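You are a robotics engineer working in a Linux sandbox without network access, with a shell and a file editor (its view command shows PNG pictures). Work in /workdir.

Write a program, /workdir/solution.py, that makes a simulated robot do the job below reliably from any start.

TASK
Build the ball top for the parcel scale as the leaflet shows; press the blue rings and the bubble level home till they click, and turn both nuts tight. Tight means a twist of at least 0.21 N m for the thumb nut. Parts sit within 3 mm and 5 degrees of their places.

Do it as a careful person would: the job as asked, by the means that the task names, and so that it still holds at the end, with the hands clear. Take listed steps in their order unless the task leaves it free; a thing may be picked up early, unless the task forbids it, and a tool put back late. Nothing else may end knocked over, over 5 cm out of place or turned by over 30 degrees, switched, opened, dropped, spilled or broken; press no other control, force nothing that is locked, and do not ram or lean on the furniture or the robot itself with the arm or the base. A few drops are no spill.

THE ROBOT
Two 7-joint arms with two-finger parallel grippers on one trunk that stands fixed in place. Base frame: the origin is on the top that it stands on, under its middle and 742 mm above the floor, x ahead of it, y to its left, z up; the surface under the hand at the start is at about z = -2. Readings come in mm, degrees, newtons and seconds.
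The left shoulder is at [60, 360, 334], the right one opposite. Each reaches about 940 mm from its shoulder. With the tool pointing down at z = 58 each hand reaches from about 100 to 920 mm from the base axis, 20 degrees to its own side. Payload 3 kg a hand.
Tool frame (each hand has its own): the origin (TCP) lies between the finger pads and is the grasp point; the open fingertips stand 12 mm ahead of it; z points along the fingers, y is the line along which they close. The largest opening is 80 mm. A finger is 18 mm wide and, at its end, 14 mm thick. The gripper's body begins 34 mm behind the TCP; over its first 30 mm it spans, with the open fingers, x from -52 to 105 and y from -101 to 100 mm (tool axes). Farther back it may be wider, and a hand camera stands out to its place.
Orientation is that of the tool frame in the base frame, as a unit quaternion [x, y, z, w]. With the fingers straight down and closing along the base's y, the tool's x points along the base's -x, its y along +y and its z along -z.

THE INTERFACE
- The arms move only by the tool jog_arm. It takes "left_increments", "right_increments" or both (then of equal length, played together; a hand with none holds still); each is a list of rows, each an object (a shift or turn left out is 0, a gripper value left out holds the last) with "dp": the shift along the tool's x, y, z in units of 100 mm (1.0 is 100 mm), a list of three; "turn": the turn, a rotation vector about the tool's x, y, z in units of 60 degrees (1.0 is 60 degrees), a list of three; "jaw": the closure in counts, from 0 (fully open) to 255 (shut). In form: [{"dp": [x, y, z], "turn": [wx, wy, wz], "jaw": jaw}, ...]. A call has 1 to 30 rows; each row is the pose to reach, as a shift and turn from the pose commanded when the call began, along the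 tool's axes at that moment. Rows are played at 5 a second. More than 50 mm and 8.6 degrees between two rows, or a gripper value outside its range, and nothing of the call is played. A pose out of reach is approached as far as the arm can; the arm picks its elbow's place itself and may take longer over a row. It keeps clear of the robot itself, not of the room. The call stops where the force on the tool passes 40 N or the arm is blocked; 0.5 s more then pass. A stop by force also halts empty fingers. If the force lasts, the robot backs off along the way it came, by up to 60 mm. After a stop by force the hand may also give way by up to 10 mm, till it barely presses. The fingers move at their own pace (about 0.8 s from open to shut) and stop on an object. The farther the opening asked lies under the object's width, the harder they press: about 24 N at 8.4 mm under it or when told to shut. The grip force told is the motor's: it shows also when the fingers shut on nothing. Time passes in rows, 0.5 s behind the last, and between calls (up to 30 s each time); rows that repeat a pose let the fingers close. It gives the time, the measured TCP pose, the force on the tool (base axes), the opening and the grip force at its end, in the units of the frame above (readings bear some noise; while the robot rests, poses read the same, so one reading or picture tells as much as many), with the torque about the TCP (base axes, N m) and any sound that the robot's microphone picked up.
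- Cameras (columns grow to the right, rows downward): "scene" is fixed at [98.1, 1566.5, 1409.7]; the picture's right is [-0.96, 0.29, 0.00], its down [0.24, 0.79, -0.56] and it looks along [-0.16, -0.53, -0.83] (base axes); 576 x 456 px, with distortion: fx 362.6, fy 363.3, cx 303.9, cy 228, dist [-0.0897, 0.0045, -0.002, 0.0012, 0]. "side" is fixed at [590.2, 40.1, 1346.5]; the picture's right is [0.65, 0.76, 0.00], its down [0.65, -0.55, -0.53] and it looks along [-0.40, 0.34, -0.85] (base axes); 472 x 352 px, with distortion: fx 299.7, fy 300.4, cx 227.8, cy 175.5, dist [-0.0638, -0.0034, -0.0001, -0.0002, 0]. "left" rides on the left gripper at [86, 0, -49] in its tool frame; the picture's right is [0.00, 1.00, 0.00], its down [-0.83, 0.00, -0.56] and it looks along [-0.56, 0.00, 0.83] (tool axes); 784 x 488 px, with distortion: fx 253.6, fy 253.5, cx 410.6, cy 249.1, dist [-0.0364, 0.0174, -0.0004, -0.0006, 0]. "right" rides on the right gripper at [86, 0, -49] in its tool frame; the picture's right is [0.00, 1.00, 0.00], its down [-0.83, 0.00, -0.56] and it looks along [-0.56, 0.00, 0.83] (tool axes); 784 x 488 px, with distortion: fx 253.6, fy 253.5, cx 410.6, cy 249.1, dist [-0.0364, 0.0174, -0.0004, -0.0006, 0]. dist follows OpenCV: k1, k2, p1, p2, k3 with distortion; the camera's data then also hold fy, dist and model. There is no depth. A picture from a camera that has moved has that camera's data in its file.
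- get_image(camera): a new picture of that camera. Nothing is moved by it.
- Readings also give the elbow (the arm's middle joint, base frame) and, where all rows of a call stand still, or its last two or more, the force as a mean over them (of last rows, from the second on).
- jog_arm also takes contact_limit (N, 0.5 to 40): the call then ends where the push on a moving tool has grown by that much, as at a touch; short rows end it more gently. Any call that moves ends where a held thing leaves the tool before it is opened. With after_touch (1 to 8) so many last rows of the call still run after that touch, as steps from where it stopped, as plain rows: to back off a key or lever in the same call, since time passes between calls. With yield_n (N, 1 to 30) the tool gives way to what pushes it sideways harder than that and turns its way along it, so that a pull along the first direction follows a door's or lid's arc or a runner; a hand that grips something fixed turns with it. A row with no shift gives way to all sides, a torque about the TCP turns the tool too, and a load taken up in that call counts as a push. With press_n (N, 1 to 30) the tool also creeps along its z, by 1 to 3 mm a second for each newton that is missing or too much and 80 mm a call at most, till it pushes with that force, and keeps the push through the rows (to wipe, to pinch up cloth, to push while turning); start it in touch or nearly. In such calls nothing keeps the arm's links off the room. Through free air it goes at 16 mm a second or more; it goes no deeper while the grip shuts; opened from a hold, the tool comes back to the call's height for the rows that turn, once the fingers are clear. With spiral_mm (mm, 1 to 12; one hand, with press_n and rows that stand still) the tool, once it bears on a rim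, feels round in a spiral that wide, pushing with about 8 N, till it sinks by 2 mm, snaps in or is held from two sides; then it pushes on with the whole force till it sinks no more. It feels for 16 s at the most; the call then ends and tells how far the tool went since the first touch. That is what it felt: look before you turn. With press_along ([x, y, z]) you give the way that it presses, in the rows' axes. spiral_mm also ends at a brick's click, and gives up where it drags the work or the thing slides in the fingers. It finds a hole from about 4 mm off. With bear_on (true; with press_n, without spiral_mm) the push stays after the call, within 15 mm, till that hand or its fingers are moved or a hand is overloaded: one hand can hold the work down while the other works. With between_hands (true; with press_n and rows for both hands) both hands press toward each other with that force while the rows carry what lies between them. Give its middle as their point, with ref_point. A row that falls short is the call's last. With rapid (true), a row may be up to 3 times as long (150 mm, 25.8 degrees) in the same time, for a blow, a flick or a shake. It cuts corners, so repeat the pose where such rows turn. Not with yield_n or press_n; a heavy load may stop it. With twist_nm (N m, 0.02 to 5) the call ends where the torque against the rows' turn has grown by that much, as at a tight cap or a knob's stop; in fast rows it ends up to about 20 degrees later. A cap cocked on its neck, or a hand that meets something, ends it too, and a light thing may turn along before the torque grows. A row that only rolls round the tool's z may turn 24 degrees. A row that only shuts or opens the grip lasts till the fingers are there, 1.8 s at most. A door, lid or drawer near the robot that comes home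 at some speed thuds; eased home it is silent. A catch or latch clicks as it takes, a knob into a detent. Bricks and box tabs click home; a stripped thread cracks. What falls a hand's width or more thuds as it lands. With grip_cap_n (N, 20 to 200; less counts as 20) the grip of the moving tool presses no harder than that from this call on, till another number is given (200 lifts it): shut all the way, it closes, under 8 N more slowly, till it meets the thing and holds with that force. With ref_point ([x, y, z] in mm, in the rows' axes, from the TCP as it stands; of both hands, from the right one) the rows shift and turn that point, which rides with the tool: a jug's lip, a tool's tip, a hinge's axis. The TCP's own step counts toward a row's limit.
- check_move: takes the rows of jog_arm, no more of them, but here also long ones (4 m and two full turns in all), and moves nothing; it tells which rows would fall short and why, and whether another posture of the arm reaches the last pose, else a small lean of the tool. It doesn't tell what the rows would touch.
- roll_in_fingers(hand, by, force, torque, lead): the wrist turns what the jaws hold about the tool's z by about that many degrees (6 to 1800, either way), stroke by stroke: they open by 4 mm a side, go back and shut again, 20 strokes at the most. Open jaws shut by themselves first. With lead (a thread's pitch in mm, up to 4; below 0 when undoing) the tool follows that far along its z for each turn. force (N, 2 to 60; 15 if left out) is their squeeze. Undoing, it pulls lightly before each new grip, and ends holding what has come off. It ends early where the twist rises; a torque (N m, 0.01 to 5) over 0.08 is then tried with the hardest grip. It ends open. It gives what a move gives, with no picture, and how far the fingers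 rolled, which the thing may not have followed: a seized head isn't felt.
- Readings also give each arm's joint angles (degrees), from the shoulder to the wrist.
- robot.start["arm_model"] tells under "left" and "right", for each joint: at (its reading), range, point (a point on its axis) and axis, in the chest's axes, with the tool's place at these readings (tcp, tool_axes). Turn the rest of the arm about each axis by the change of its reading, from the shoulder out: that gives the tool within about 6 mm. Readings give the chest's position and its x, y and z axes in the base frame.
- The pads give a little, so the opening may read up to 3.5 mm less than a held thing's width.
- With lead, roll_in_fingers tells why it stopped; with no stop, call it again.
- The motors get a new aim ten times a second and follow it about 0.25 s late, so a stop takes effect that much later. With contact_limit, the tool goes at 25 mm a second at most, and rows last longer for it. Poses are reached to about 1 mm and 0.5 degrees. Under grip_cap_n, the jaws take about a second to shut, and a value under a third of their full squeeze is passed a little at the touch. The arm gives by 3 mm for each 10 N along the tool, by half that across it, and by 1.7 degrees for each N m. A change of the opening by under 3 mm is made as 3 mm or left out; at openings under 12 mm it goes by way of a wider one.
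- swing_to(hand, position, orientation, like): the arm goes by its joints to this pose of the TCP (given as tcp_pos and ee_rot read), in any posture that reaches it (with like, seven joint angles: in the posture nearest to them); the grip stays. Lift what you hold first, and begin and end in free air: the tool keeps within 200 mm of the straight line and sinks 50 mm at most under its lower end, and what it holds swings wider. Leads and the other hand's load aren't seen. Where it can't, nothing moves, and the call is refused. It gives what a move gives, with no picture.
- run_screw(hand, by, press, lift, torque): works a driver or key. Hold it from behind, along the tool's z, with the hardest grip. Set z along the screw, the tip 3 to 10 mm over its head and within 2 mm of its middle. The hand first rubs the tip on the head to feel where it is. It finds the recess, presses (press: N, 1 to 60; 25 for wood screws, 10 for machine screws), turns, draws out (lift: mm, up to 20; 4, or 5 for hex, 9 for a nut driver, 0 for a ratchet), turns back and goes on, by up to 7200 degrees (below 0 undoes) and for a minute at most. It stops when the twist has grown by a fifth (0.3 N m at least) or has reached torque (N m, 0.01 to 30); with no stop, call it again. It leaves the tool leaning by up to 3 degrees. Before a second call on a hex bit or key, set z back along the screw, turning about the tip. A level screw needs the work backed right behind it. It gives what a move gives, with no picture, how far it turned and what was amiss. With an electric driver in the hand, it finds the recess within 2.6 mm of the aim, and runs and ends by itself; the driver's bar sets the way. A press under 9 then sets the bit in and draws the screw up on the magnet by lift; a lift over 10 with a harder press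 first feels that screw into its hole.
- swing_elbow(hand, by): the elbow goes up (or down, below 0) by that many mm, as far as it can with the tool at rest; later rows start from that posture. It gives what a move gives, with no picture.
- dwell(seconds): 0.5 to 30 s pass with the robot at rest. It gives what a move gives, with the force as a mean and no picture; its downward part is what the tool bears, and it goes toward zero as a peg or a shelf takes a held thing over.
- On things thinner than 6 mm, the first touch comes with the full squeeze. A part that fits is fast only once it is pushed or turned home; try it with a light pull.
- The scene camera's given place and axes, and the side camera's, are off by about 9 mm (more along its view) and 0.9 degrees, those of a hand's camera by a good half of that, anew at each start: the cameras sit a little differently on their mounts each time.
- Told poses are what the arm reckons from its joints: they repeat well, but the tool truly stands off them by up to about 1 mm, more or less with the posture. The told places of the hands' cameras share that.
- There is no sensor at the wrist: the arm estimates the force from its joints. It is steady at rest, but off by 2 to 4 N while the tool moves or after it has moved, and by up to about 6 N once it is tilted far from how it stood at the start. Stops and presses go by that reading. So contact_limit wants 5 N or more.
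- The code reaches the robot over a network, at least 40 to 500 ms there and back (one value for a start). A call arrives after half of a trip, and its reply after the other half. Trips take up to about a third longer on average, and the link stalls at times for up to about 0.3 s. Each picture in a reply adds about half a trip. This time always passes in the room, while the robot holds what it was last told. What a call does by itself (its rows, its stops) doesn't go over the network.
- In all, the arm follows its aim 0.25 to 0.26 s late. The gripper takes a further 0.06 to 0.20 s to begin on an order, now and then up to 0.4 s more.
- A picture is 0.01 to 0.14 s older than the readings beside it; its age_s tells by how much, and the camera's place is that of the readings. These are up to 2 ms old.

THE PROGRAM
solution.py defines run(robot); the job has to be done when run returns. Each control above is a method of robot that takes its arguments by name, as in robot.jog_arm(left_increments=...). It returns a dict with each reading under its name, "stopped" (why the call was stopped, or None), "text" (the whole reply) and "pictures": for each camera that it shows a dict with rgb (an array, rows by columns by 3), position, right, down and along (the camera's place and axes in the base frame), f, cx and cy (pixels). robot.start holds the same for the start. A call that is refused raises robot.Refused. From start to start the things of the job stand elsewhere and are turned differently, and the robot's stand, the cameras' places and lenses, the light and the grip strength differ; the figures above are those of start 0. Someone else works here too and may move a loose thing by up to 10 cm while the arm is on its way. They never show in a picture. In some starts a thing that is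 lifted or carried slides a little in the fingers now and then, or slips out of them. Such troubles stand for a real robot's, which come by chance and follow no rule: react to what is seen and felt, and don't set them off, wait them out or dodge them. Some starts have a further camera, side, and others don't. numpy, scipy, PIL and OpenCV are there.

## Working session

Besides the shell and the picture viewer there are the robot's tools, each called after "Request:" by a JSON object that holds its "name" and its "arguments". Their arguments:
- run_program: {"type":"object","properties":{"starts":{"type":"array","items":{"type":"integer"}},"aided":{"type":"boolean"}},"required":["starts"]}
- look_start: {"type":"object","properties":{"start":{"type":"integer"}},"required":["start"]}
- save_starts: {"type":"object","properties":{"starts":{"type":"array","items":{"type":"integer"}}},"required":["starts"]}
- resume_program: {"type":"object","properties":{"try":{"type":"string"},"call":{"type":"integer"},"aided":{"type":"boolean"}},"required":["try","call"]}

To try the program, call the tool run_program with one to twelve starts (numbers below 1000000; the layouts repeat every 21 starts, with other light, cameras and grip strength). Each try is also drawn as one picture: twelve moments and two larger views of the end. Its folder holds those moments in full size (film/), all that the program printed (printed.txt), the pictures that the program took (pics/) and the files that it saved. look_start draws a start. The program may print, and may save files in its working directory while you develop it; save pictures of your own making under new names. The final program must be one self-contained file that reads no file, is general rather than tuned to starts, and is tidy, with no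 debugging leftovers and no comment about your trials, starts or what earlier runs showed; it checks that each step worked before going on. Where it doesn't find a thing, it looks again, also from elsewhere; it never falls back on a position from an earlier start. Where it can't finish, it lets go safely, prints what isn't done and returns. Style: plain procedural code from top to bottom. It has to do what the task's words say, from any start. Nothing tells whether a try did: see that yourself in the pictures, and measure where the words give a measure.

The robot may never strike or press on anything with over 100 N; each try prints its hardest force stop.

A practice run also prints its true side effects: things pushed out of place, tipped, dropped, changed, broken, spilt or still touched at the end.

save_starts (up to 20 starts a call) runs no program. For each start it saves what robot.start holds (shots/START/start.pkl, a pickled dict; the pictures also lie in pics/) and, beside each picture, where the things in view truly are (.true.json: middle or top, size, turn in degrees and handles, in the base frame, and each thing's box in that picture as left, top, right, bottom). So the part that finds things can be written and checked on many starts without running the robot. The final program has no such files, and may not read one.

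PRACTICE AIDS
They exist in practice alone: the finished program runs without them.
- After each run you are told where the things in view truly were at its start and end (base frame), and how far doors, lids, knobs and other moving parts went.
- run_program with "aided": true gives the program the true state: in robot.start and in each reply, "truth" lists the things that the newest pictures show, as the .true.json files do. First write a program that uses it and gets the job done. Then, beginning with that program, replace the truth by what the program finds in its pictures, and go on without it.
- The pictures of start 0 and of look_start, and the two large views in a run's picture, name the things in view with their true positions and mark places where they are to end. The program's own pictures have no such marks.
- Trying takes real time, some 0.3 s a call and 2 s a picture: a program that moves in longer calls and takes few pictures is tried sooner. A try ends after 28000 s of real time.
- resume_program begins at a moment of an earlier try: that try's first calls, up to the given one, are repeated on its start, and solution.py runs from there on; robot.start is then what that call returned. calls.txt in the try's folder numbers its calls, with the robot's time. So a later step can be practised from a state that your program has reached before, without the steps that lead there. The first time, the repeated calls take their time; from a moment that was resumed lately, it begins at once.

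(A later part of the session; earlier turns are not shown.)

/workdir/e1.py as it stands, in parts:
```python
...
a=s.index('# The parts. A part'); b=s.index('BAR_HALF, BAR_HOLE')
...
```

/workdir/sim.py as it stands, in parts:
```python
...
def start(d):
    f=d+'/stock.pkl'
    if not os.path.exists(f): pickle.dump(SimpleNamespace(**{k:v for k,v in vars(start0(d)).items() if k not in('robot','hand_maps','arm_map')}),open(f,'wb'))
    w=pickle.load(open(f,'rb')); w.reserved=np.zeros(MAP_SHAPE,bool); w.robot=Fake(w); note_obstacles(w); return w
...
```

Request:
{"name": "run_program", "arguments": {"starts": [173,174,175,176,177,178]}}

```text
start 173: the program ran to its end; ended at 1409 s after 792 calls; force stops 1, the hardest at 40 N; side effects: none; picture: runs/066_start173/film.png
truly, at the start (base frame, mm): ball top platter middle [271.0, 380.0, 30.0], turned 91.0 degrees; ball cup middle [212.0, 581.0, 12.0], turned -165.0 degrees; steel ball middle [470.0, 367.0, 14.0], turned 142.0 degrees; ball cup middle [415.0, 548.0, 12.0], turned -174.0 degrees; steel ball middle [266.0, 60.0, 9.0], turned -27.0 degrees; ball cup middle [140.0, 522.0, 12.0], turned 124.0 degrees; steel ball middle [553.0, 61.0, 9.0], turned -39.0 degrees; ball cup middle [308.0, 555.0, 12.0], turned 55.0 degrees; steel ball middle [360.0, 34.0, 9.0], turned -173.0 degrees; ball cup middle [571.0, 609.0, 12.0], turned -126.0 degrees; steel ball middle [440.0, -25.0, 9.0], turned 149.0 degrees; stop bar middle [473.0, 534.0, 9.0], turned -93.0 degrees; retaining ring middle [102.0, 65.0, 2.0], turned 65.0 degrees; retaining ring middle [46.0, 194.0, 2.0], turned -95.0 degrees; retaining ring middle [171.0, 139.0, 2.0], turned -19.0 degrees; retaining ring middle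 [642.0, 44.0, 2.0], turned 35.0 degrees
truly, at the end (base frame, mm): ball top platter middle [318.0, 131.0, 30.0], turned 92.0 degrees; steel ball middle [367.0, 212.0, 35.0], turned 164.0 degrees; steel ball middle [296.0, 211.0, 35.0], turned 20.0 degrees; steel ball middle [326.0, 131.0, 35.0], turned 14.0 degrees; steel ball middle [301.0, 51.0, 35.0], turned -162.0 degrees; ball cup middle [301.0, 51.0, 22.0], turned 173.0 degrees; steel ball middle [373.0, 53.0, 35.0], turned -148.0 degrees; stop bar middle [248.0, 129.0, 39.0], turned 91.0 degrees; retaining ring middle [326.0, 131.0, 35.0], turned 57.0 degrees; retaining ring middle [373.0, 53.0, 35.0], turned 108.0 degrees; retaining ring middle [296.0, 211.0, 35.0], turned 77.0 degrees; retaining ring middle [368.0, 212.0, 35.0], turned -81.0 degrees; retaining ring middle [301.0, 51.0, 35.0], turned 21.0 degrees; bubble level middle [381.0, 133.0, 27.0], turned -31.0 degrees; thumb nut middle [246.0, 219.0, 60.0], turned 42.0 degrees; thumb nut middle [251.0, 39.0, 60.0], turned 50.0 degrees
The ball top is built.

start 174: the program ran to its end; ended at 430 s after 201 calls; force stops 0; side effects: none; picture: runs/066_start174/film.png
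truly, at the start (base frame, mm): ball top platter middle [613.0, 747.0, 31.0], turned 53.0 degrees; ball cup middle [724.0, 918.0, 14.0], turned 4.0 degrees; steel ball middle [738.0, 633.0, 15.0], turned 59.0 degrees; ball cup middle [744.0, 1064.0, 14.0], turned 20.0 degrees; steel ball middle [709.0, 397.0, 10.0], turned -138.0 degrees; ball cup middle [590.0, 1053.0, 14.0], turned 84.0 degrees; steel ball middle [550.0, 925.0, 10.0], turned 168.0 degrees; ball cup middle [658.0, 1002.0, 14.0], turned 80.0 degrees; steel ball middle [659.0, 930.0, 10.0], turned -7.0 degrees; ball cup middle [856.0, 836.0, 14.0], turned 111.0 degrees; steel ball middle [662.0, 468.0, 10.0], turned -46.0 degrees; stop bar middle [965.0, 875.0, 11.0], turned -47.0 degrees; retaining ring middle [484.0, 826.0, 3.0], turned 66.0 degrees; retaining ring middle [513.0, 584.0, 3.0], turned -83.0 degrees; retaining ring middle [798.0, 782.0, 3.0], turned -162.0 degrees; retaining ring middle [577.0, 550.0, 3.0], turned 133.0 degrees
truly, at the end (base frame, mm): ball top platter middle [613.0, 747.0, 31.0], turned 53.0 degrees; ball cup middle [549.0, 695.0, 24.0], turned 157.0 degrees; steel ball middle [738.0, 633.0, 15.0], turned 59.0 degrees; ball cup middle [744.0, 1064.0, 14.0], turned 20.0 degrees; steel ball middle [709.0, 397.0, 10.0], turned -138.0 degrees; ball cup middle [646.0, 824.0, 24.0], turned -120.0 degrees; steel ball middle [550.0, 925.0, 10.0], turned 168.0 degrees; ball cup middle [620.0, 743.0, 24.0], turned 55.0 degrees; steel ball middle [659.0, 930.0, 10.0], turned -7.0 degrees; ball cup middle [856.0, 836.0, 14.0], turned 111.0 degrees; steel ball middle [662.0, 468.0, 10.0], turned -46.0 degrees; stop bar middle [965.0, 875.0, 11.0], turned -47.0 degrees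; retaining ring middle [484.0, 826.0, 3.0], turned 66.0 degrees; retaining ring middle [513.0, 584.0, 3.0], turned -83.0 degrees; retaining ring middle [589.0, 473.0, 3.0], turned -22.0 degrees; retaining ring middle [577.0, 550.0, 3.0], turned 133.0 degrees
Not finished: no cup is in sight and in reach. Not fitted: 2 x cup, 5 x ball, 5 x ring, 1 x level, 1 x bar, 2 x nut

start 175: the program ran to its end; ended at 991 s after 613 calls; force stops 0; side effects: none; picture: runs/066_start175/film.png
truly, at the start (base frame, mm): ball top platter middle [316.0, 138.0, 30.0], turned -84.0 degrees; ball cup middle [302.0, 379.0, 13.0], turned -149.0 degrees; steel ball middle [400.0, -76.0, 9.0], turned -34.0 degrees; ball cup middle [165.0, 219.0, 13.0], turned 13.0 degrees; steel ball middle [160.0, 60.0, 9.0], turned -69.0 degrees; ball cup middle [185.0, 404.0, 13.0], turned -67.0 degrees; steel ball middle [440.0, -146.0, 9.0], turned 17.0 degrees; ball cup middle [370.0, 427.0, 13.0], turned -60.0 degrees; steel ball middle [285.0, -99.0, 9.0], turned 110.0 degrees; ball cup middle [501.0, 405.0, 13.0], turned -4.0 degrees; steel ball middle [575.0, -170.0, 9.0], turned 62.0 degrees; stop bar middle [448.0, 320.0, 10.0], turned -85.0 degrees; retaining ring middle [139.0, 118.0, 2.0], turned -66.0 degrees; retaining ring middle [343.0, -127.0, 2.0], turned -100.0 degrees; retaining ring middle [117.0, -11.0, 2.0], turned 131.0 degrees; retaining ring middle [162.0, -163.0, 2.0], turned 155.0 degrees
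truly, at the end (base frame, mm): ball top platter middle [316.0, 138.0, 30.0], turned -85.0 degrees; ball cup middle [308.0, 137.0, 23.0], turned -93.0 degrees; steel ball middle [308.0, 137.0, 35.0], turned -59.0 degrees; ball cup middle [256.0, 213.0, 23.0], turned -2.0 degrees; steel ball middle [328.0, 219.0, 35.0], turned 76.0 degrees; ball cup middle [273.0, 54.0, 23.0], turned -168.0 degrees; steel ball middle [344.0, 61.0, 35.0], turned 63.0 degrees; ball cup middle [344.0, 60.0, 23.0], turned -137.0 degrees; steel ball middle [257.0, 213.0, 35.0], turned -61.0 degrees; ball cup middle [328.0, 219.0, 23.0], turned -40.0 degrees; steel ball middle [273.0, 54.0, 35.0], turned 115.0 degrees; stop bar middle [386.0, 145.0, 40.0], turned -85.0 degrees; retaining ring middle [256.0, 213.0, 36.0], turned -51.0 degrees; retaining ring middle [308.0, 137.0, 36.0], turned -114.0 degrees; retaining ring middle [273.0, 54.0, 36.0], turned -116.0 degrees; retaining ring middle [328.0, 219.0, 36.0], turned 51.0 degrees
The ball top is built.

start 176: the program ran to its end; ended at 1273 s after 590 calls; force stops 0; side effects: none; picture: runs/066_start176/film.png
truly, at the start (base frame, mm): ball top platter middle [284.0, 96.0, 28.0], turned 168.0 degrees; ball cup middle [285.0, 441.0, 10.0], turned -3.0 degrees; steel ball middle [530.0, -89.0, 7.0], turned -101.0 degrees; ball cup middle [229.0, 293.0, 10.0], turned -24.0 degrees; steel ball middle [449.0, 249.0, 7.0], turned 44.0 degrees; ball cup middle [332.0, 279.0, 10.0], turned -102.0 degrees; steel ball middle [477.0, 27.0, 13.0], turned 86.0 degrees; ball cup middle [241.0, 370.0, 10.0], turned -130.0 degrees; steel ball middle [637.0, -153.0, 7.0], turned -168.0 degrees; ball cup middle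 [369.0, 385.0, 10.0], turned -18.0 degrees; steel ball middle [287.0, -84.0, 7.0], turned -126.0 degrees; stop bar middle [527.0, 290.0, 7.0], turned -103.0 degrees; retaining ring middle [398.0, -186.0, 0.0], turned -180.0 degrees; retaining ring middle [234.0, -172.0, 0.0], turned -121.0 degrees; retaining ring middle [68.0, -120.0, 0.0], turned 28.0 degrees; retaining ring middle [163.0, -44.0, 0.0], turned 173.0 degrees
truly, at the end (base frame, mm): ball top platter middle [284.0, 97.0, 28.0], turned 167.0 degrees; ball cup middle [285.0, 106.0, 20.0], turned -172.0 degrees; steel ball middle [201.0, 95.0, 33.0], turned 138.0 degrees; ball cup middle [373.0, 131.0, 20.0], turned -176.0 degrees; steel ball middle [374.0, 131.0, 33.0], turned -136.0 degrees; ball cup middle [201.0, 96.0, 20.0], turned 64.0 degrees; steel ball middle [357.0, 60.0, 33.0], turned 177.0 degrees; ball cup middle [218.0, 165.0, 20.0], turned -113.0 degrees; steel ball middle [218.0, 165.0, 33.0], turned 15.0 degrees; ball cup middle [357.0, 60.0, 20.0], turned -110.0 degrees; steel ball middle [285.0, 106.0, 33.0], turned -109.0 degrees; stop bar middle [268.0, 29.0, 37.0], turned 167.0 degrees; retaining ring middle [285.0, 106.0, 33.0], turned -153.0 degrees; retaining ring middle [373.0, 131.0, 33.0], turned 167.0 degrees; retaining ring middle [218.0, 165.0, 33.0], turned -4.0 degrees; retaining ring middle [201.0, 96.0, 33.0], turned 80.0 degrees
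The ball top is built.

start 177: the program ran to its end; ended at 1280 s after 608 calls; force stops 0; side effects: none; picture: runs/066_start177/film.png
truly, at the start (base frame, mm): ball top platter middle [512.0, 485.0, 27.0], turned -129.0 degrees; ball cup middle [694.0, 668.0, 10.0], turned 164.0 degrees; steel ball middle [636.0, 483.0, 6.0], turned 161.0 degrees; ball cup middle [627.0, 706.0, 10.0], turned -37.0 degrees; steel ball middle [351.0, 510.0, 6.0], turned 22.0 degrees; ball cup middle [877.0, 579.0, 10.0], turned -99.0 degrees; steel ball middle [335.0, 402.0, 6.0], turned 84.0 degrees; ball cup middle [621.0, 618.0, 10.0], turned 126.0 degrees; steel ball middle [576.0, 310.0, 12.0], turned 58.0 degrees; ball cup middle [393.0, 666.0, 10.0], turned -130.0 degrees; steel ball middle [451.0, 321.0, 6.0], turned -48.0 degrees; stop bar middle [748.0, 581.0, 7.0], turned -122.0 degrees; retaining ring middle [388.0, 567.0, -1.0], turned 102.0 degrees; retaining ring middle [203.0, 480.0, -1.0], turned 104.0 degrees; retaining ring middle [476.0, 157.0, -1.0], turned -74.0 degrees; retaining ring middle [370.0, 356.0, -1.0], turned 62.0 degrees
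truly, at the end (base frame, mm): ball top platter middle [512.0, 485.0, 27.0], turned -129.0 degrees; ball cup middle [521.0, 581.0, 20.0], turned -34.0 degrees; steel ball middle [421.0, 456.0, 32.0], turned 56.0 degrees; ball cup middle [505.0, 491.0, 20.0], turned -95.0 degrees; steel ball middle [521.0, 581.0, 32.0], turned 174.0 degrees; ball cup middle [421.0, 456.0, 20.0], turned -40.0 degrees; steel ball middle [578.0, 535.0, 32.0], turned 102.0 degrees; ball cup middle [478.0, 410.0, 20.0], turned 7.0 degrees; steel ball middle [478.0, 410.0, 32.0], turned -10.0 degrees; ball cup middle [578.0, 535.0, 20.0], turned -61.0 degrees; steel ball middle [506.0, 491.0, 32.0], turned -8.0 degrees; stop bar middle [566.0, 442.0, 37.0], turned -129.0 degrees; retaining ring middle [578.0, 535.0, 32.0], turned -118.0 degrees; retaining ring middle [421.0, 456.0, 32.0], turned 96.0 degrees; retaining ring middle [478.0, 410.0, 32.0], turned -163.0 degrees; retaining ring middle [521.0, 581.0, 32.0], turned -38.0 degrees
The ball top is built.

start 178: the program ran to its end; ended at 1086 s after 657 calls; force stops 0; side effects: none; picture: runs/066_start178/film.png
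truly, at the start (base frame, mm): ball top platter middle [331.0, 309.0, 30.0], turned -96.0 degrees; ball cup middle [453.0, 523.0, 13.0], turned 178.0 degrees; steel ball middle [535.0, 314.0, 9.0], turned 74.0 degrees; ball cup middle [200.0, 292.0, 13.0], turned 1.0 degrees; steel ball middle [376.0, 517.0, 9.0], turned -71.0 degrees; ball cup middle [188.0, 426.0, 13.0], turned 135.0 degrees; steel ball middle [470.0, 111.0, 16.0], turned -83.0 degrees; ball cup middle [196.0, 512.0, 13.0], turned -65.0 degrees; steel ball middle [522.0, 32.0, 9.0], turned -7.0 degrees; ball cup middle [305.0, 510.0, 13.0], turned 159.0 degrees; steel ball middle [337.0, 136.0, 9.0], turned -45.0 degrees; stop bar middle [512.0, 496.0, 10.0], turned -88.0 degrees; retaining ring middle [109.0, 224.0, 3.0], turned -38.0 degrees; retaining ring middle [457.0, -16.0, 3.0], turned 78.0 degrees; retaining ring middle [382.0, -14.0, 3.0], turned 168.0 degrees; retaining ring middle [195.0, 132.0, 3.0], turned 61.0 degrees
truly, at the end (base frame, mm): ball top platter middle [330.0, 309.0, 30.0], turned -96.0 degrees; ball cup middle [359.0, 386.0, 23.0], turned -111.0 degrees; steel ball middle [271.0, 235.0, 35.0], turned -42.0 degrees; ball cup middle [287.0, 395.0, 23.0], turned 26.0 degrees; steel ball middle [341.0, 228.0, 35.0], turned -138.0 degrees; ball cup middle [271.0, 236.0, 23.0], turned -51.0 degrees; steel ball middle [359.0, 386.0, 35.0], turned -57.0 degrees; ball cup middle [323.0, 311.0, 23.0], turned -61.0 degrees; steel ball middle [288.0, 394.0, 35.0], turned -133.0 degrees; ball cup middle [341.0, 228.0, 23.0], turned 33.0 degrees; steel ball middle [323.0, 311.0, 35.0], turned 4.0 degrees; stop bar middle [400.0, 302.0, 40.0], turned -96.0 degrees; retaining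 ring middle [271.0, 236.0, 36.0], turned 10.0 degrees; retaining ring middle [359.0, 386.0, 36.0], turned -101.0 degrees; retaining ring middle [341.0, 228.0, 36.0], turned 162.0 degrees; retaining ring middle [287.0, 395.0, 36.0], turned -178.0 degrees
The ball top is built.
```

```bash
cd /workdir; ls runs/066_start175 runs/066_start175/film; tail -12 runs/066_start175/calls.txt | cut -c1-400; ls runs/066_start175/pics | tail -4
```

```text
runs/066_start175:
calls.txt
film
film.png
pics
printed.txt
solution.py

runs/066_start175/film:
00_0s.png
01_24s.png
02_62s.png
03_115s.png
04_154s.png
05_244s.png
06_318s.png
07_438s.png
08_545s.png
09_672s.png
10_920s.png
11_991s.png
600 975.7 s jog_arm
601 976.9 s jog_arm
602 979.7 s jog_arm
603 980.7 s jog_arm
604 981.9 s jog_arm
605 983.1 s jog_arm
606 984.1 s jog_arm
607 985.0 s jog_arm
608 986.2 s jog_arm
609 987.5 s jog_arm
610 987.6 s get_image
611 991.0 s swing_to
611_left.json
611_left.png
661_left.json
661_left.png
```

View /workdir/runs/066_start175/film.png

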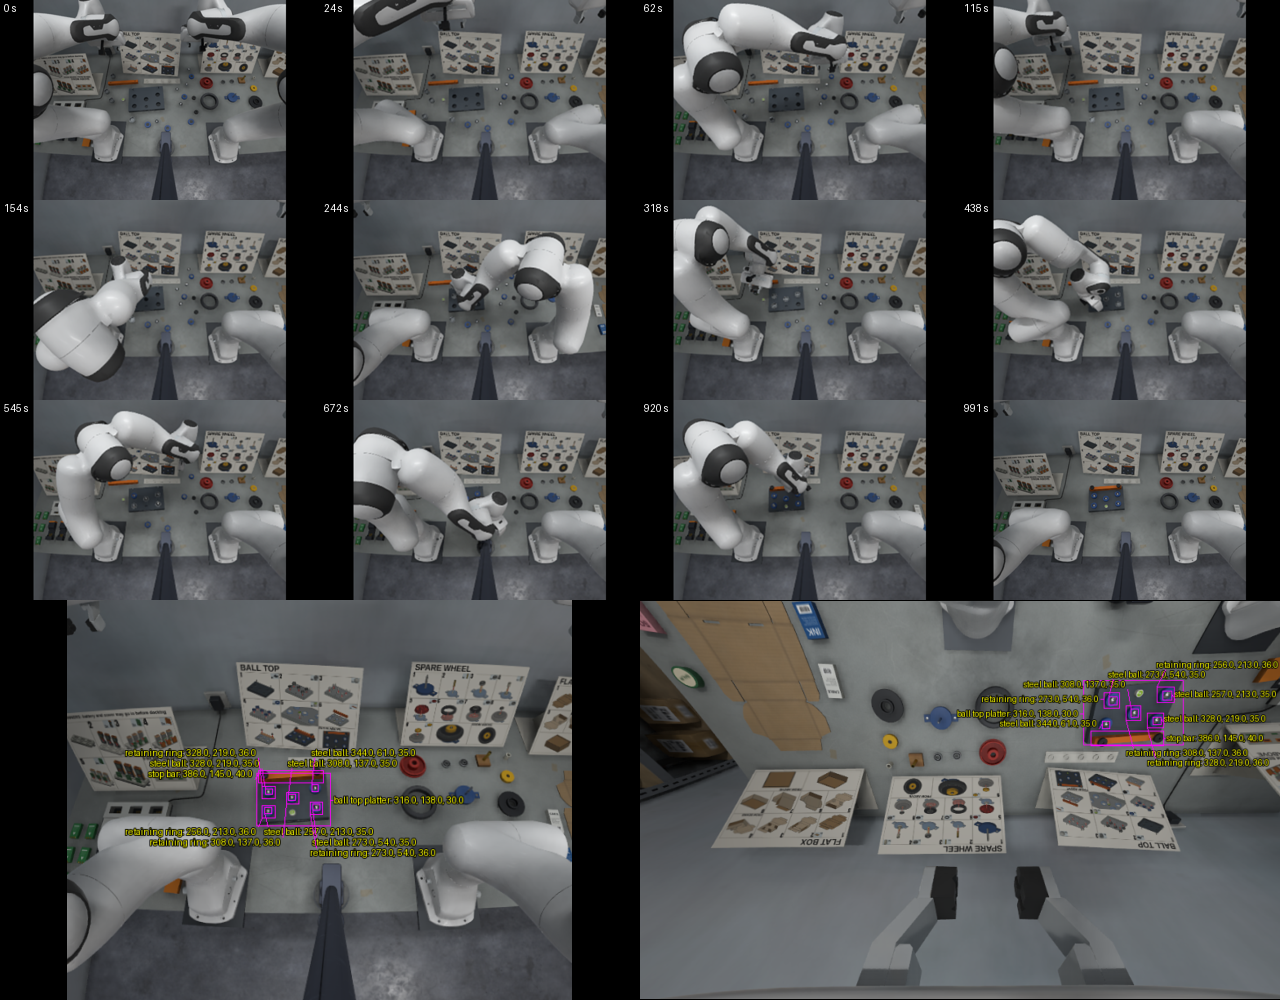

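View /workdir/runs/066_start174/film.png

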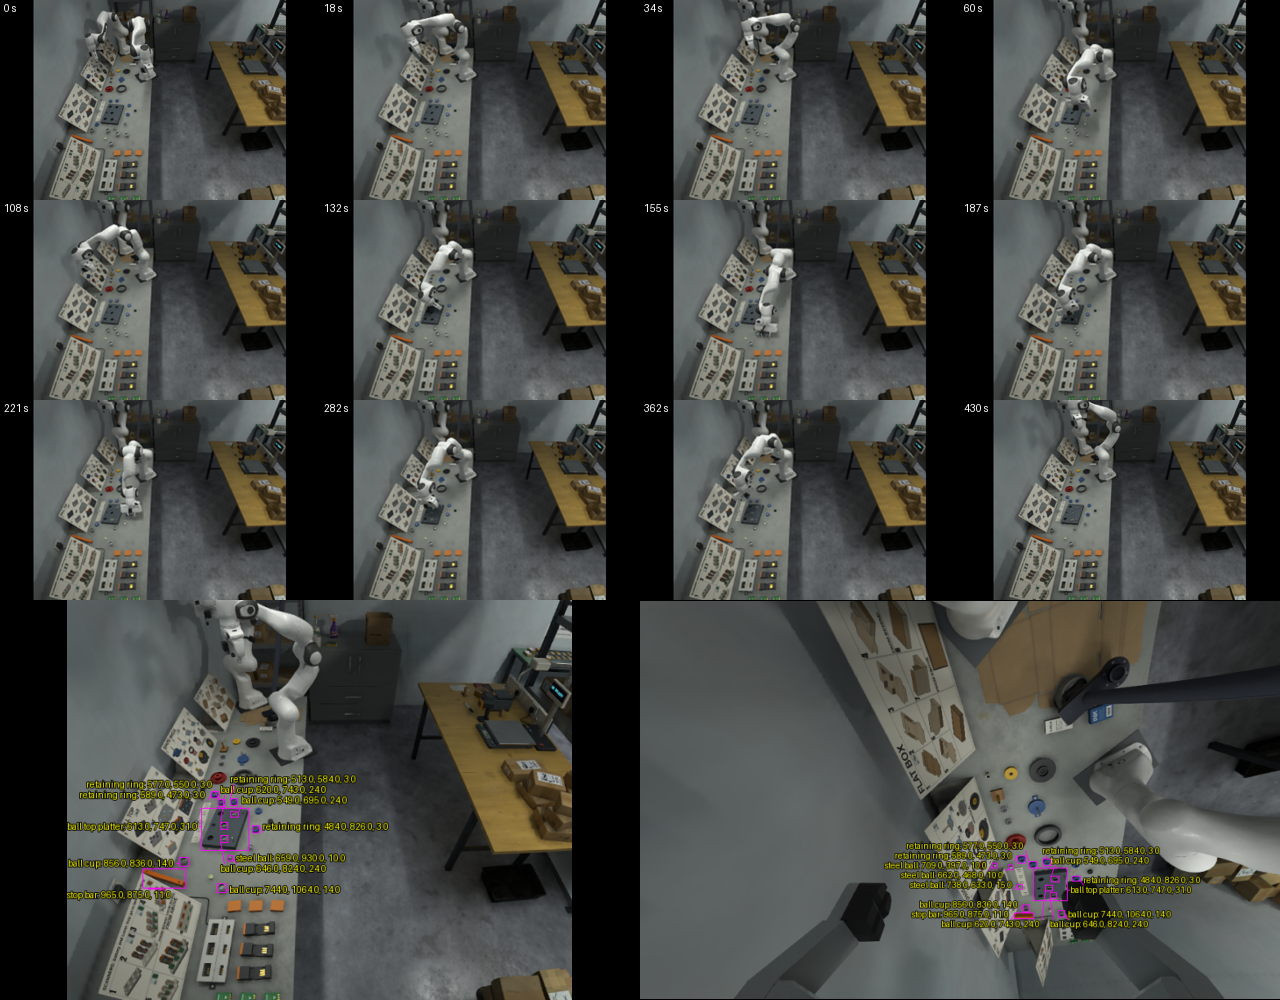

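```bash
cd /workdir && cat > last.py <<'E'
"""dev: last hand picture of each try of a run -> v/a.png"""
import sys,glob,cv2,numpy as np
ims=[]
for d in sorted(glob.glob('runs/%s_*'%sys.argv[1])):
    f=sorted(glob.glob(d+'/pics/*.png'),key=lambda p:int(p.split('/')[-1].split('_')[0]))[-1]
    im=cv2.imread(f)[0:430,90:730].copy(); cv2.putText(im,d[5:]+' '+f.split('/')[-1],(5,20),0,0.6,(0,255,255),2); ims.append(im)
while len(ims)%2: ims.append(0*ims[0])
cv2.imwrite('v/a.png',np.vstack([np.hstack(ims[i:i+2]) for i in range(0,len(ims),2)]))
E
python last.py 066
```

```text
(no output)
```

View /workdir/v/a.png

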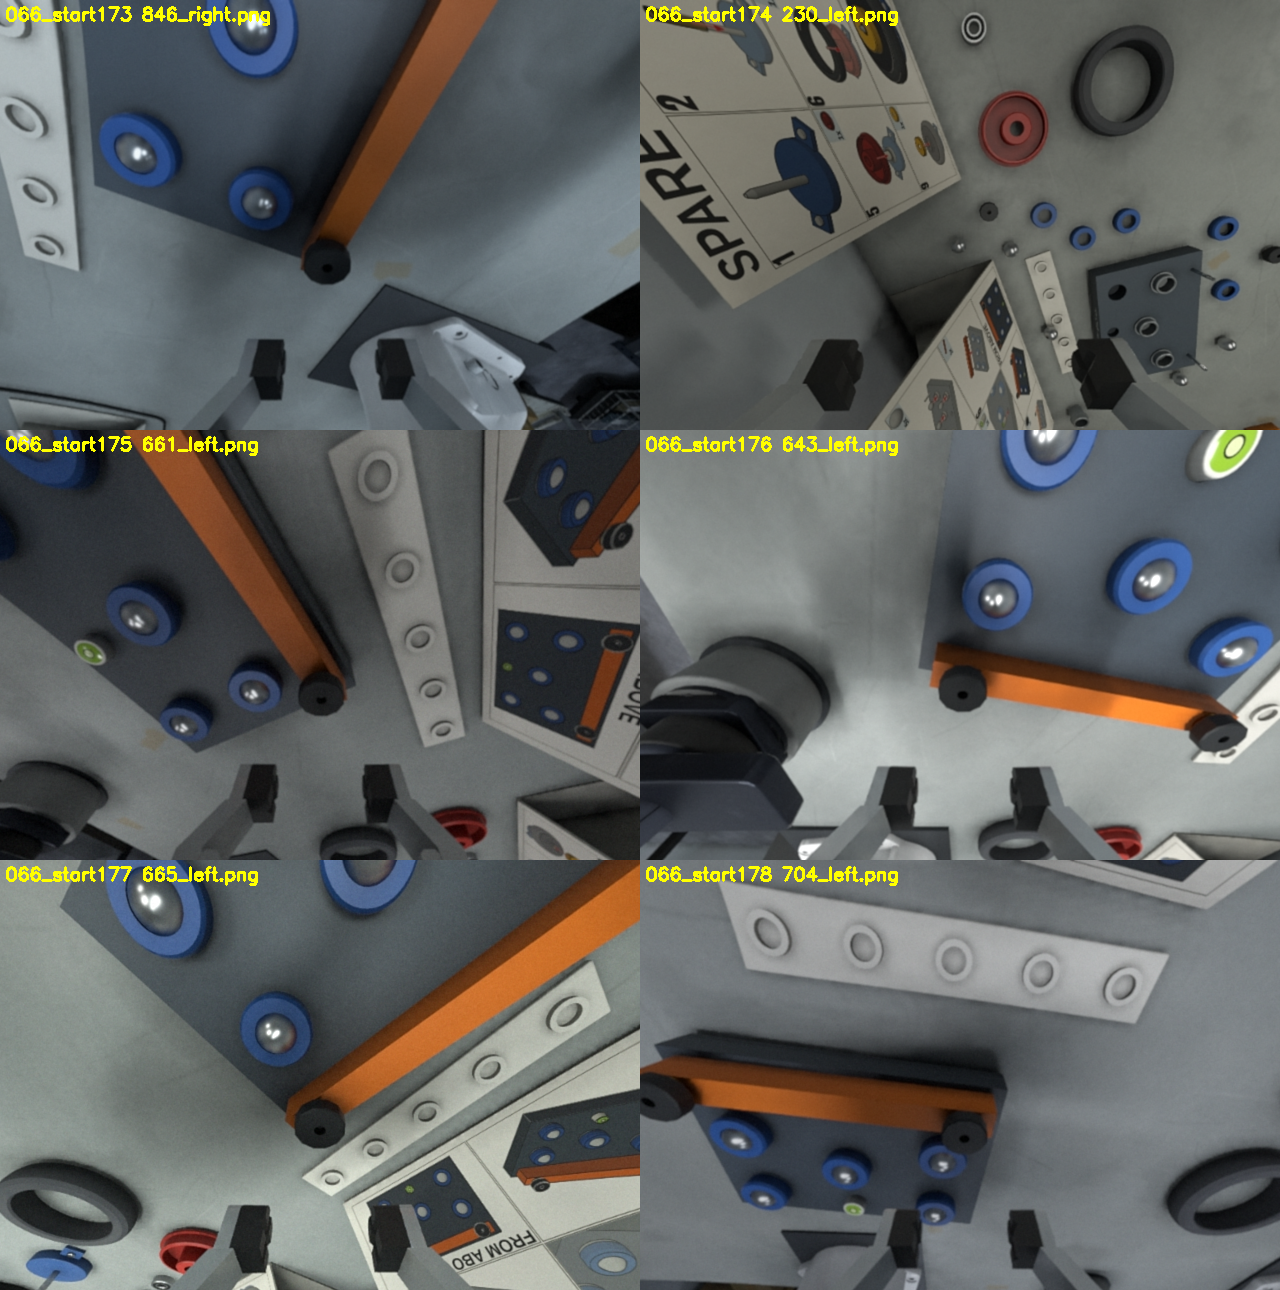

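Request:
{"name": "run_program", "arguments": {"starts": [179,180,181,182,183,184]}}

```text
start 179: the program ran to its end; ended at 884 s after 562 calls; force stops 0; side effects: none; picture: runs/067_start179/film.png
truly, at the start (base frame, mm): ball top platter middle [591.0, 661.0, 29.0], turned -119.0 degrees; ball cup middle [486.0, 764.0, 11.0], turned -139.0 degrees; steel ball middle [642.0, 1006.0, 8.0], turned 41.0 degrees; ball cup middle [670.0, 890.0, 11.0], turned -26.0 degrees; steel ball middle [438.0, 716.0, 8.0], turned -137.0 degrees; ball cup middle [418.0, 815.0, 11.0], turned 161.0 degrees; steel ball middle [694.0, 273.0, 8.0], turned -40.0 degrees; ball cup middle [751.0, 852.0, 11.0], turned -72.0 degrees; steel ball middle [364.0, 755.0, 8.0], turned 88.0 degrees; ball cup middle [503.0, 898.0, 11.0], turned 51.0 degrees; steel ball middle [701.0, 652.0, 8.0], turned 112.0 degrees; stop bar middle [815.0, 765.0, 8.0], turned -121.0 degrees; retaining ring middle [418.0, 657.0, 1.0], turned -48.0 degrees; retaining ring middle [458.0, 527.0, 1.0], turned -134.0 degrees; retaining ring middle [376.0, 490.0, 1.0], turned -115.0 degrees; retaining ring middle [537.0, 349.0, 1.0], turned 68.0 degrees
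truly, at the end (base frame, mm): ball top platter middle [591.0, 661.0, 29.0], turned -119.0 degrees; ball cup middle [569.0, 582.0, 21.0], turned 151.0 degrees; steel ball middle [506.0, 616.0, 34.0], turned -163.0 degrees; ball cup middle [585.0, 756.0, 21.0], turned 167.0 degrees; steel ball middle [569.0, 582.0, 34.0], turned 79.0 degrees; ball cup middle [648.0, 721.0, 21.0], turned 82.0 degrees; steel ball middle [585.0, 757.0, 34.0], turned 36.0 degrees; ball cup middle [507.0, 617.0, 21.0], turned 90.0 degrees; ball cup middle [584.0, 666.0, 21.0], turned 13.0 degrees; steel ball middle [584.0, 665.0, 34.0], turned 150.0 degrees; stop bar middle [653.0, 627.0, 38.0], turned -119.0 degrees; retaining ring middle [585.0, 756.0, 34.0], turned -66.0 degrees; retaining ring middle [584.0, 666.0, 34.0], turned -72.0 degrees; retaining ring middle [569.0, 582.0, 34.0], turned 165.0 degrees; retaining ring middle [507.0, 617.0, 34.0], turned -111.0 degrees; retaining ring middle [648.0, 721.0, 34.0], turned -143.0 degrees
The ball top is built.

start 180: the program ran to its end; ended at 1016 s after 667 calls; force stops 0; side effects: none; picture: runs/067_start180/film.png
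truly, at the start (base frame, mm): ball top platter middle [410.0, 675.0, 33.0], turned -100.0 degrees; ball cup middle [291.0, 932.0, 16.0], turned -144.0 degrees; steel ball middle [225.0, 821.0, 12.0], turned -119.0 degrees; ball cup middle [401.0, 897.0, 16.0], turned -23.0 degrees; steel ball middle [231.0, 591.0, 12.0], turned -38.0 degrees; ball cup middle [512.0, 987.0, 16.0], turned -116.0 degrees; steel ball middle [613.0, 633.0, 12.0], turned 56.0 degrees; ball cup middle [474.0, 836.0, 16.0], turned 134.0 degrees; steel ball middle [581.0, 571.0, 12.0], turned 99.0 degrees; ball cup middle [199.0, 720.0, 16.0], turned -139.0 degrees; steel ball middle [591.0, 353.0, 12.0], turned -67.0 degrees; stop bar middle [587.0, 839.0, 13.0], turned -94.0 degrees; retaining ring middle [251.0, 424.0, 5.0], turned -122.0 degrees; retaining ring middle [277.0, 719.0, 5.0], turned 34.0 degrees; retaining ring middle [253.0, 515.0, 5.0], turned 23.0 degrees; retaining ring middle [420.0, 390.0, 5.0], turned 48.0 degrees
truly, at the end (base frame, mm): ball top platter middle [410.0, 675.0, 33.0], turned -101.0 degrees; ball cup middle [344.0, 606.0, 26.0], turned -33.0 degrees; steel ball middle [416.0, 592.0, 38.0], turned 129.0 degrees; ball cup middle [402.0, 677.0, 26.0], turned 0.0 degrees; steel ball middle [444.0, 750.0, 38.0], turned -29.0 degrees; ball cup middle [415.0, 592.0, 26.0], turned -172.0 degrees; steel ball middle [345.0, 607.0, 38.0], turned -66.0 degrees; ball cup middle [374.0, 764.0, 26.0], turned 164.0 degrees; steel ball middle [373.0, 764.0, 38.0], turned -145.0 degrees; ball cup middle [444.0, 750.0, 26.0], turned -78.0 degrees; steel ball middle [403.0, 677.0, 38.0], turned -18.0 degrees; stop bar middle [478.0, 662.0, 43.0], turned 80.0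 degrees; retaining ring middle [344.0, 606.0, 39.0], turned -59.0 degrees; retaining ring middle [444.0, 750.0, 39.0], turned -37.0 degrees; retaining ring middle [374.0, 764.0, 39.0], turned -124.0 degrees; retaining ring middle [415.0, 592.0, 39.0], turned -34.0 degrees
The ball top is built.

start 181: the program ran to its end; ended at 1281 s after 614 calls; force stops 0; side effects: none; picture: runs/067_start181/film.png
truly, at the start (base frame, mm): ball top platter middle [343.0, 33.0, 26.0], turned -99.0 degrees; ball cup middle [316.0, 307.0, 9.0], turned -40.0 degrees; steel ball middle [240.0, 153.0, 5.0], turned -51.0 degrees; ball cup middle [238.0, 299.0, 9.0], turned 160.0 degrees; steel ball middle [437.0, 245.0, 5.0], turned 163.0 degrees; ball cup middle [168.0, -25.0, 9.0], turned -105.0 degrees; steel ball middle [361.0, -146.0, 5.0], turned 80.0 degrees; ball cup middle [371.0, 198.0, 9.0], turned 133.0 degrees; steel ball middle [466.0, -248.0, 5.0], turned 127.0 degrees; ball cup middle [308.0, 371.0, 9.0], turned -12.0 degrees; steel ball middle [434.0, -179.0, 12.0], turned 78.0 degrees; stop bar middle [544.0, 184.0, 6.0], turned -100.0 degrees; retaining ring middle [177.0, -100.0, -1.0], turned 34.0 degrees; retaining ring middle [121.0, -198.0, -1.0], turned 164.0 degrees; retaining ring middle [301.0, -156.0, -1.0], turned 68.0 degrees; retaining ring middle [230.0, -193.0, -1.0], turned -21.0 degrees
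truly, at the end (base frame, mm): ball top platter middle [341.0, 34.0, 26.0], turned -99.0 degrees; ball cup middle [374.0, 109.0, 19.0], turned -132.0 degrees; steel ball middle [349.0, -49.0, 31.0], turned -81.0 degrees; ball cup middle [277.0, -37.0, 19.0], turned -107.0 degrees; steel ball middle [334.0, 34.0, 31.0], turned 164.0 degrees; ball cup middle [349.0, -49.0, 19.0], turned -93.0 degrees; steel ball middle [303.0, 122.0, 31.0], turned 87.0 degrees; ball cup middle [334.0, 35.0, 19.0], turned 104.0 degrees; steel ball middle [278.0, -37.0, 31.0], turned -8.0 degrees; ball cup middle [302.0, 122.0, 19.0], turned -102.0 degrees; steel ball middle [374.0, 109.0, 31.0], turned 88.0 degrees; stop bar middle [411.0, 22.0, 36.0], turned 81.0 degrees; retaining ring middle [302.0, 122.0, 32.0], turned -37.0 degrees; retaining ring middle [277.0, -37.0, 32.0], turned 134.0 degrees; retaining ring middle [349.0, -49.0, 32.0], turned -51.0 degrees; retaining ring middle [374.0, 109.0, 32.0], turned 118.0 degrees
The ball top is built.

start 182: the program ran to its end; ended at 1069 s after 619 calls; force stops 0; side effects: none; picture: runs/067_start182/film.png
truly, at the start (base frame, mm): ball top platter middle [338.0, 203.0, 26.0], turned -101.0 degrees; ball cup middle [254.0, 491.0, 8.0], turned -44.0 degrees; ball cup middle [426.0, 466.0, 8.0], turned 160.0 degrees; steel ball middle [433.0, -60.0, 5.0], turned 149.0 degrees; ball cup middle [428.0, 533.0, 8.0], turned 74.0 degrees; steel ball middle [486.0, 224.0, 11.0], turned 160.0 degrees; ball cup middle [478.0, 395.0, 8.0], turned -99.0 degrees; steel ball middle [279.0, -83.0, 5.0], turned 145.0 degrees; ball cup middle [503.0, 515.0, 8.0], turned 25.0 degrees; steel ball middle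 [484.0, 167.0, 14.0], turned -24.0 degrees; stop bar middle [554.0, 410.0, 5.0], turned -96.0 degrees; retaining ring middle [249.0, 35.0, -2.0], turned 54.0 degrees; retaining ring middle [217.0, -30.0, -2.0], turned 131.0 degrees; retaining ring middle [159.0, 45.0, -2.0], turned 21.0 degrees; retaining ring middle [204.0, 274.0, -2.0], turned -155.0 degrees; retaining ring middle [320.0, 6.0, -2.0], turned 94.0 degrees
truly, at the end (base frame, mm): ball top platter middle [338.0, 203.0, 26.0], turned -101.0 degrees; ball cup middle [272.0, 134.0, 18.0], turned -36.0 degrees; steel ball middle [329.0, 204.0, 31.0], turned -121.0 degrees; ball cup middle [329.0, 205.0, 18.0], turned 87.0 degrees; steel ball middle [272.0, 134.0, 31.0], turned -40.0 degrees; ball cup middle [343.0, 120.0, 18.0], turned -57.0 degrees; steel ball middle [372.0, 278.0, 31.0], turned -150.0 degrees; ball cup middle [302.0, 292.0, 18.0], turned 72.0 degrees; steel ball middle [343.0, 120.0, 31.0], turned 61.0 degrees; ball cup middle [372.0, 278.0, 18.0], turned 26.0 degrees; steel ball middle [302.0, 292.0, 31.0], turned 94.0 degrees; stop bar middle [406.0, 190.0, 35.0], turned -100.0 degrees; retaining ring middle [329.0, 205.0, 31.0], turned 73.0 degrees; retaining ring middle [372.0, 278.0, 31.0], turned -70.0 degrees; retaining ring middle [302.0, 292.0, 31.0], turned -18.0 degrees; retaining ring middle [272.0, 134.0, 31.0], turned -113.0 degrees
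The ball top is built.

start 183: the program ran to its end; ended at 955 s after 556 calls; force stops 0; side effects: none; picture: runs/067_start183/film.png
truly, at the start (base frame, mm): ball top platter middle [542.0, 531.0, 34.0], turned -120.0 degrees; ball cup middle [463.0, 784.0, 16.0], turned 72.0 degrees; steel ball middle [744.0, 724.0, 13.0], turned 142.0 degrees; ball cup middle [502.0, 903.0, 16.0], turned -48.0 degrees; steel ball middle [713.0, 446.0, 13.0], turned 151.0 degrees; ball cup middle [697.0, 766.0, 16.0], turned -149.0 degrees; steel ball middle [488.0, 314.0, 13.0], turned 89.0 degrees; ball cup middle [631.0, 775.0, 16.0], turned -32.0 degrees; steel ball middle [526.0, 118.0, 13.0], turned -4.0 degrees; ball cup middle [704.0, 649.0, 16.0], turned 164.0 degrees; steel ball middle [338.0, 314.0, 13.0], turned -25.0 degrees; stop bar middle [778.0, 659.0, 13.0], turned -116.0 degrees; retaining ring middle [358.0, 509.0, 6.0], turned -160.0 degrees; retaining ring middle [260.0, 328.0, 6.0], turned 28.0 degrees; retaining ring middle [435.0, 652.0, 6.0], turned 10.0 degrees; retaining ring middle [661.0, 134.0, 6.0], turned -130.0 degrees
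truly, at the end (base frame, mm): ball top platter middle [542.0, 531.0, 34.0], turned -121.0 degrees; ball cup middle [519.0, 452.0, 26.0], turned -28.0 degrees; steel ball middle [535.0, 534.0, 39.0], turned -91.0 degrees; ball cup middle [600.0, 590.0, 26.0], turned -1.0 degrees; steel ball middle [457.0, 488.0, 39.0], turned 28.0 degrees; ball cup middle [537.0, 626.0, 26.0], turned -29.0 degrees; steel ball middle [519.0, 452.0, 39.0], turned 29.0 degrees; ball cup middle [457.0, 488.0, 26.0], turned 87.0 degrees; steel ball middle [537.0, 626.0, 39.0], turned 101.0 degrees; ball cup middle [535.0, 535.0, 26.0], turned 122.0 degrees; steel ball middle [600.0, 590.0, 39.0], turned 30.0 degrees; stop bar middle [602.0, 495.0, 43.0], turned -120.0 degrees; retaining ring middle [519.0, 452.0, 39.0], turned 107.0 degrees; retaining ring middle [537.0, 626.0, 39.0], turned -104.0 degrees; retaining ring middle [600.0, 590.0, 39.0], turned 180.0 degrees; retaining ring middle [457.0, 488.0, 39.0], turned 111.0 degrees
The ball top is built.

start 184: the program ran to its end; ended at 1257 s after 673 calls; force stops 0; side effects: none; picture: runs/067_start184/film.png
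truly, at the start (base frame, mm): ball top platter middle [329.0, 298.0, 24.0], turned -90.0 degrees; ball cup middle [209.0, 483.0, 7.0], turned 95.0 degrees; steel ball middle [416.0, 518.0, 3.0], turned 82.0 degrees; ball cup middle [293.0, 557.0, 7.0], turned -155.0 degrees; steel ball middle [502.0, 205.0, 3.0], turned 96.0 degrees; ball cup middle [201.0, 636.0, 7.0], turned -165.0 degrees; steel ball middle [465.0, 325.0, 9.0], turned -35.0 degrees; ball cup middle [362.0, 565.0, 7.0], turned -104.0 degrees; steel ball middle [314.0, 102.0, 3.0], turned -13.0 degrees; ball cup middle [554.0, 573.0, 7.0], turned 57.0 degrees; steel ball middle [310.0, 51.0, 3.0], turned -6.0 degrees; stop bar middle [459.0, 478.0, 4.0], turned -93.0 degrees; retaining ring middle [117.0, 216.0, -4.0], turned -87.0 degrees; retaining ring middle [257.0, 22.0, -4.0], turned 170.0 degrees; retaining ring middle [114.0, 29.0, -4.0], turned -26.0 degrees; retaining ring middle [409.0, -1.0, -4.0], turned 161.0 degrees
truly, at the end (base frame, mm): ball top platter middle [329.0, 299.0, 24.0], turned -90.0 degrees; ball cup middle [277.0, 219.0, 17.0], turned 75.0 degrees; steel ball middle [278.0, 378.0, 29.0], turned -121.0 degrees; ball cup middle [348.0, 218.0, 17.0], turned 33.0 degrees; steel ball middle [277.0, 219.0, 29.0], turned -41.0 degrees; ball cup middle [277.0, 378.0, 17.0], turned -147.0 degrees; steel ball middle [349.0, 378.0, 29.0], turned 15.0 degrees; steel ball middle [348.0, 219.0, 29.0], turned 12.0 degrees; ball cup middle [320.0, 299.0, 17.0], turned -104.0 degrees; steel ball middle [321.0, 299.0, 29.0], turned -82.0 degrees; stop bar middle [399.0, 299.0, 34.0], turned -90.0 degrees; retaining ring middle [277.0, 219.0, 30.0], turned 22.0 degrees; retaining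 ring middle [348.0, 218.0, 30.0], turned 158.0 degrees; retaining ring middle [277.0, 378.0, 30.0], turned -77.0 degrees; retaining ring middle [349.0, 378.0, 30.0], turned -8.0 degrees; retaining ring middle [320.0, 299.0, 30.0], turned -67.0 degrees
The ball top is built.
```

```bash
cd /workdir; python last.py 067; python - <<'E'
import glob,re
for d in sorted(glob.glob('runs/06[67]_*')):
    L=[l.split() for l in open(d+'/calls.txt') if l[0].isdigit()]
    s=''.join({'jog_arm':'j','swing_to':'s','get_image':'P'}.get(l[3],'?') for l in L)
    runs=[(L[m.start()][0],m.group().count('P'),s[:m.start()].count('P')) for m in re.finditer(r'(s+P){3,}',s)]
    print(d[5:],'pictures',s.count('P'),'look series (call, pictures, first picture index):',runs)
E
cmp solution.py runs/067_start184/solution.py && echo same
```

```text
066_start173 pictures 130 look series (call, pictures, first picture index): [('5', 28, 0), ('152', 3, 34), ('254', 5, 52), ('314', 5, 63)]
066_start174 pictures 58 look series (call, pictures, first picture index): [('6', 23, 0), ('160', 5, 38), ('171', 15, 43)]
066_start175 pictures 114 look series (call, pictures, first picture index): [('5', 29, 0), ('121', 3, 37), ('278', 5, 69)]
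066_start176 pictures 109 look series (call, pictures, first picture index): [('5', 30, 0), ('96', 3, 34)]
066_start177 pictures 106 look series (call, pictures, first picture index): [('5', 29, 0)]
066_start178 pictures 120 look series (call, pictures, first picture index): [('5', 30, 0), ('143', 3, 42), ('234', 5, 58), ('339', 5, 79)]
067_start179 pictures 105 look series (call, pictures, first picture index): [('6', 28, 0)]
067_start180 pictures 129 look series (call, pictures, first picture index): [('6', 30, 0), ('168', 5, 47), ('301', 5, 76), ('471', 5, 106), ('491', 5, 112)]
067_start181 pictures 114 look series (call, pictures, first picture index): [('5', 29, 0), ('209', 3, 53), ('467', 5, 101)]
067_start182 pictures 114 look series (call, pictures, first picture index): [('5', 29, 0), ('174', 5, 46), ('374', 3, 87)]
067_start183 pictures 105 look series (call, pictures, first picture index): [('5', 29, 0)]
067_start184 pictures 120 look series (call, pictures, first picture index): [('5', 29, 0), ('219', 5, 53), ('289', 5, 70), ('365', 3, 87)]
same
```

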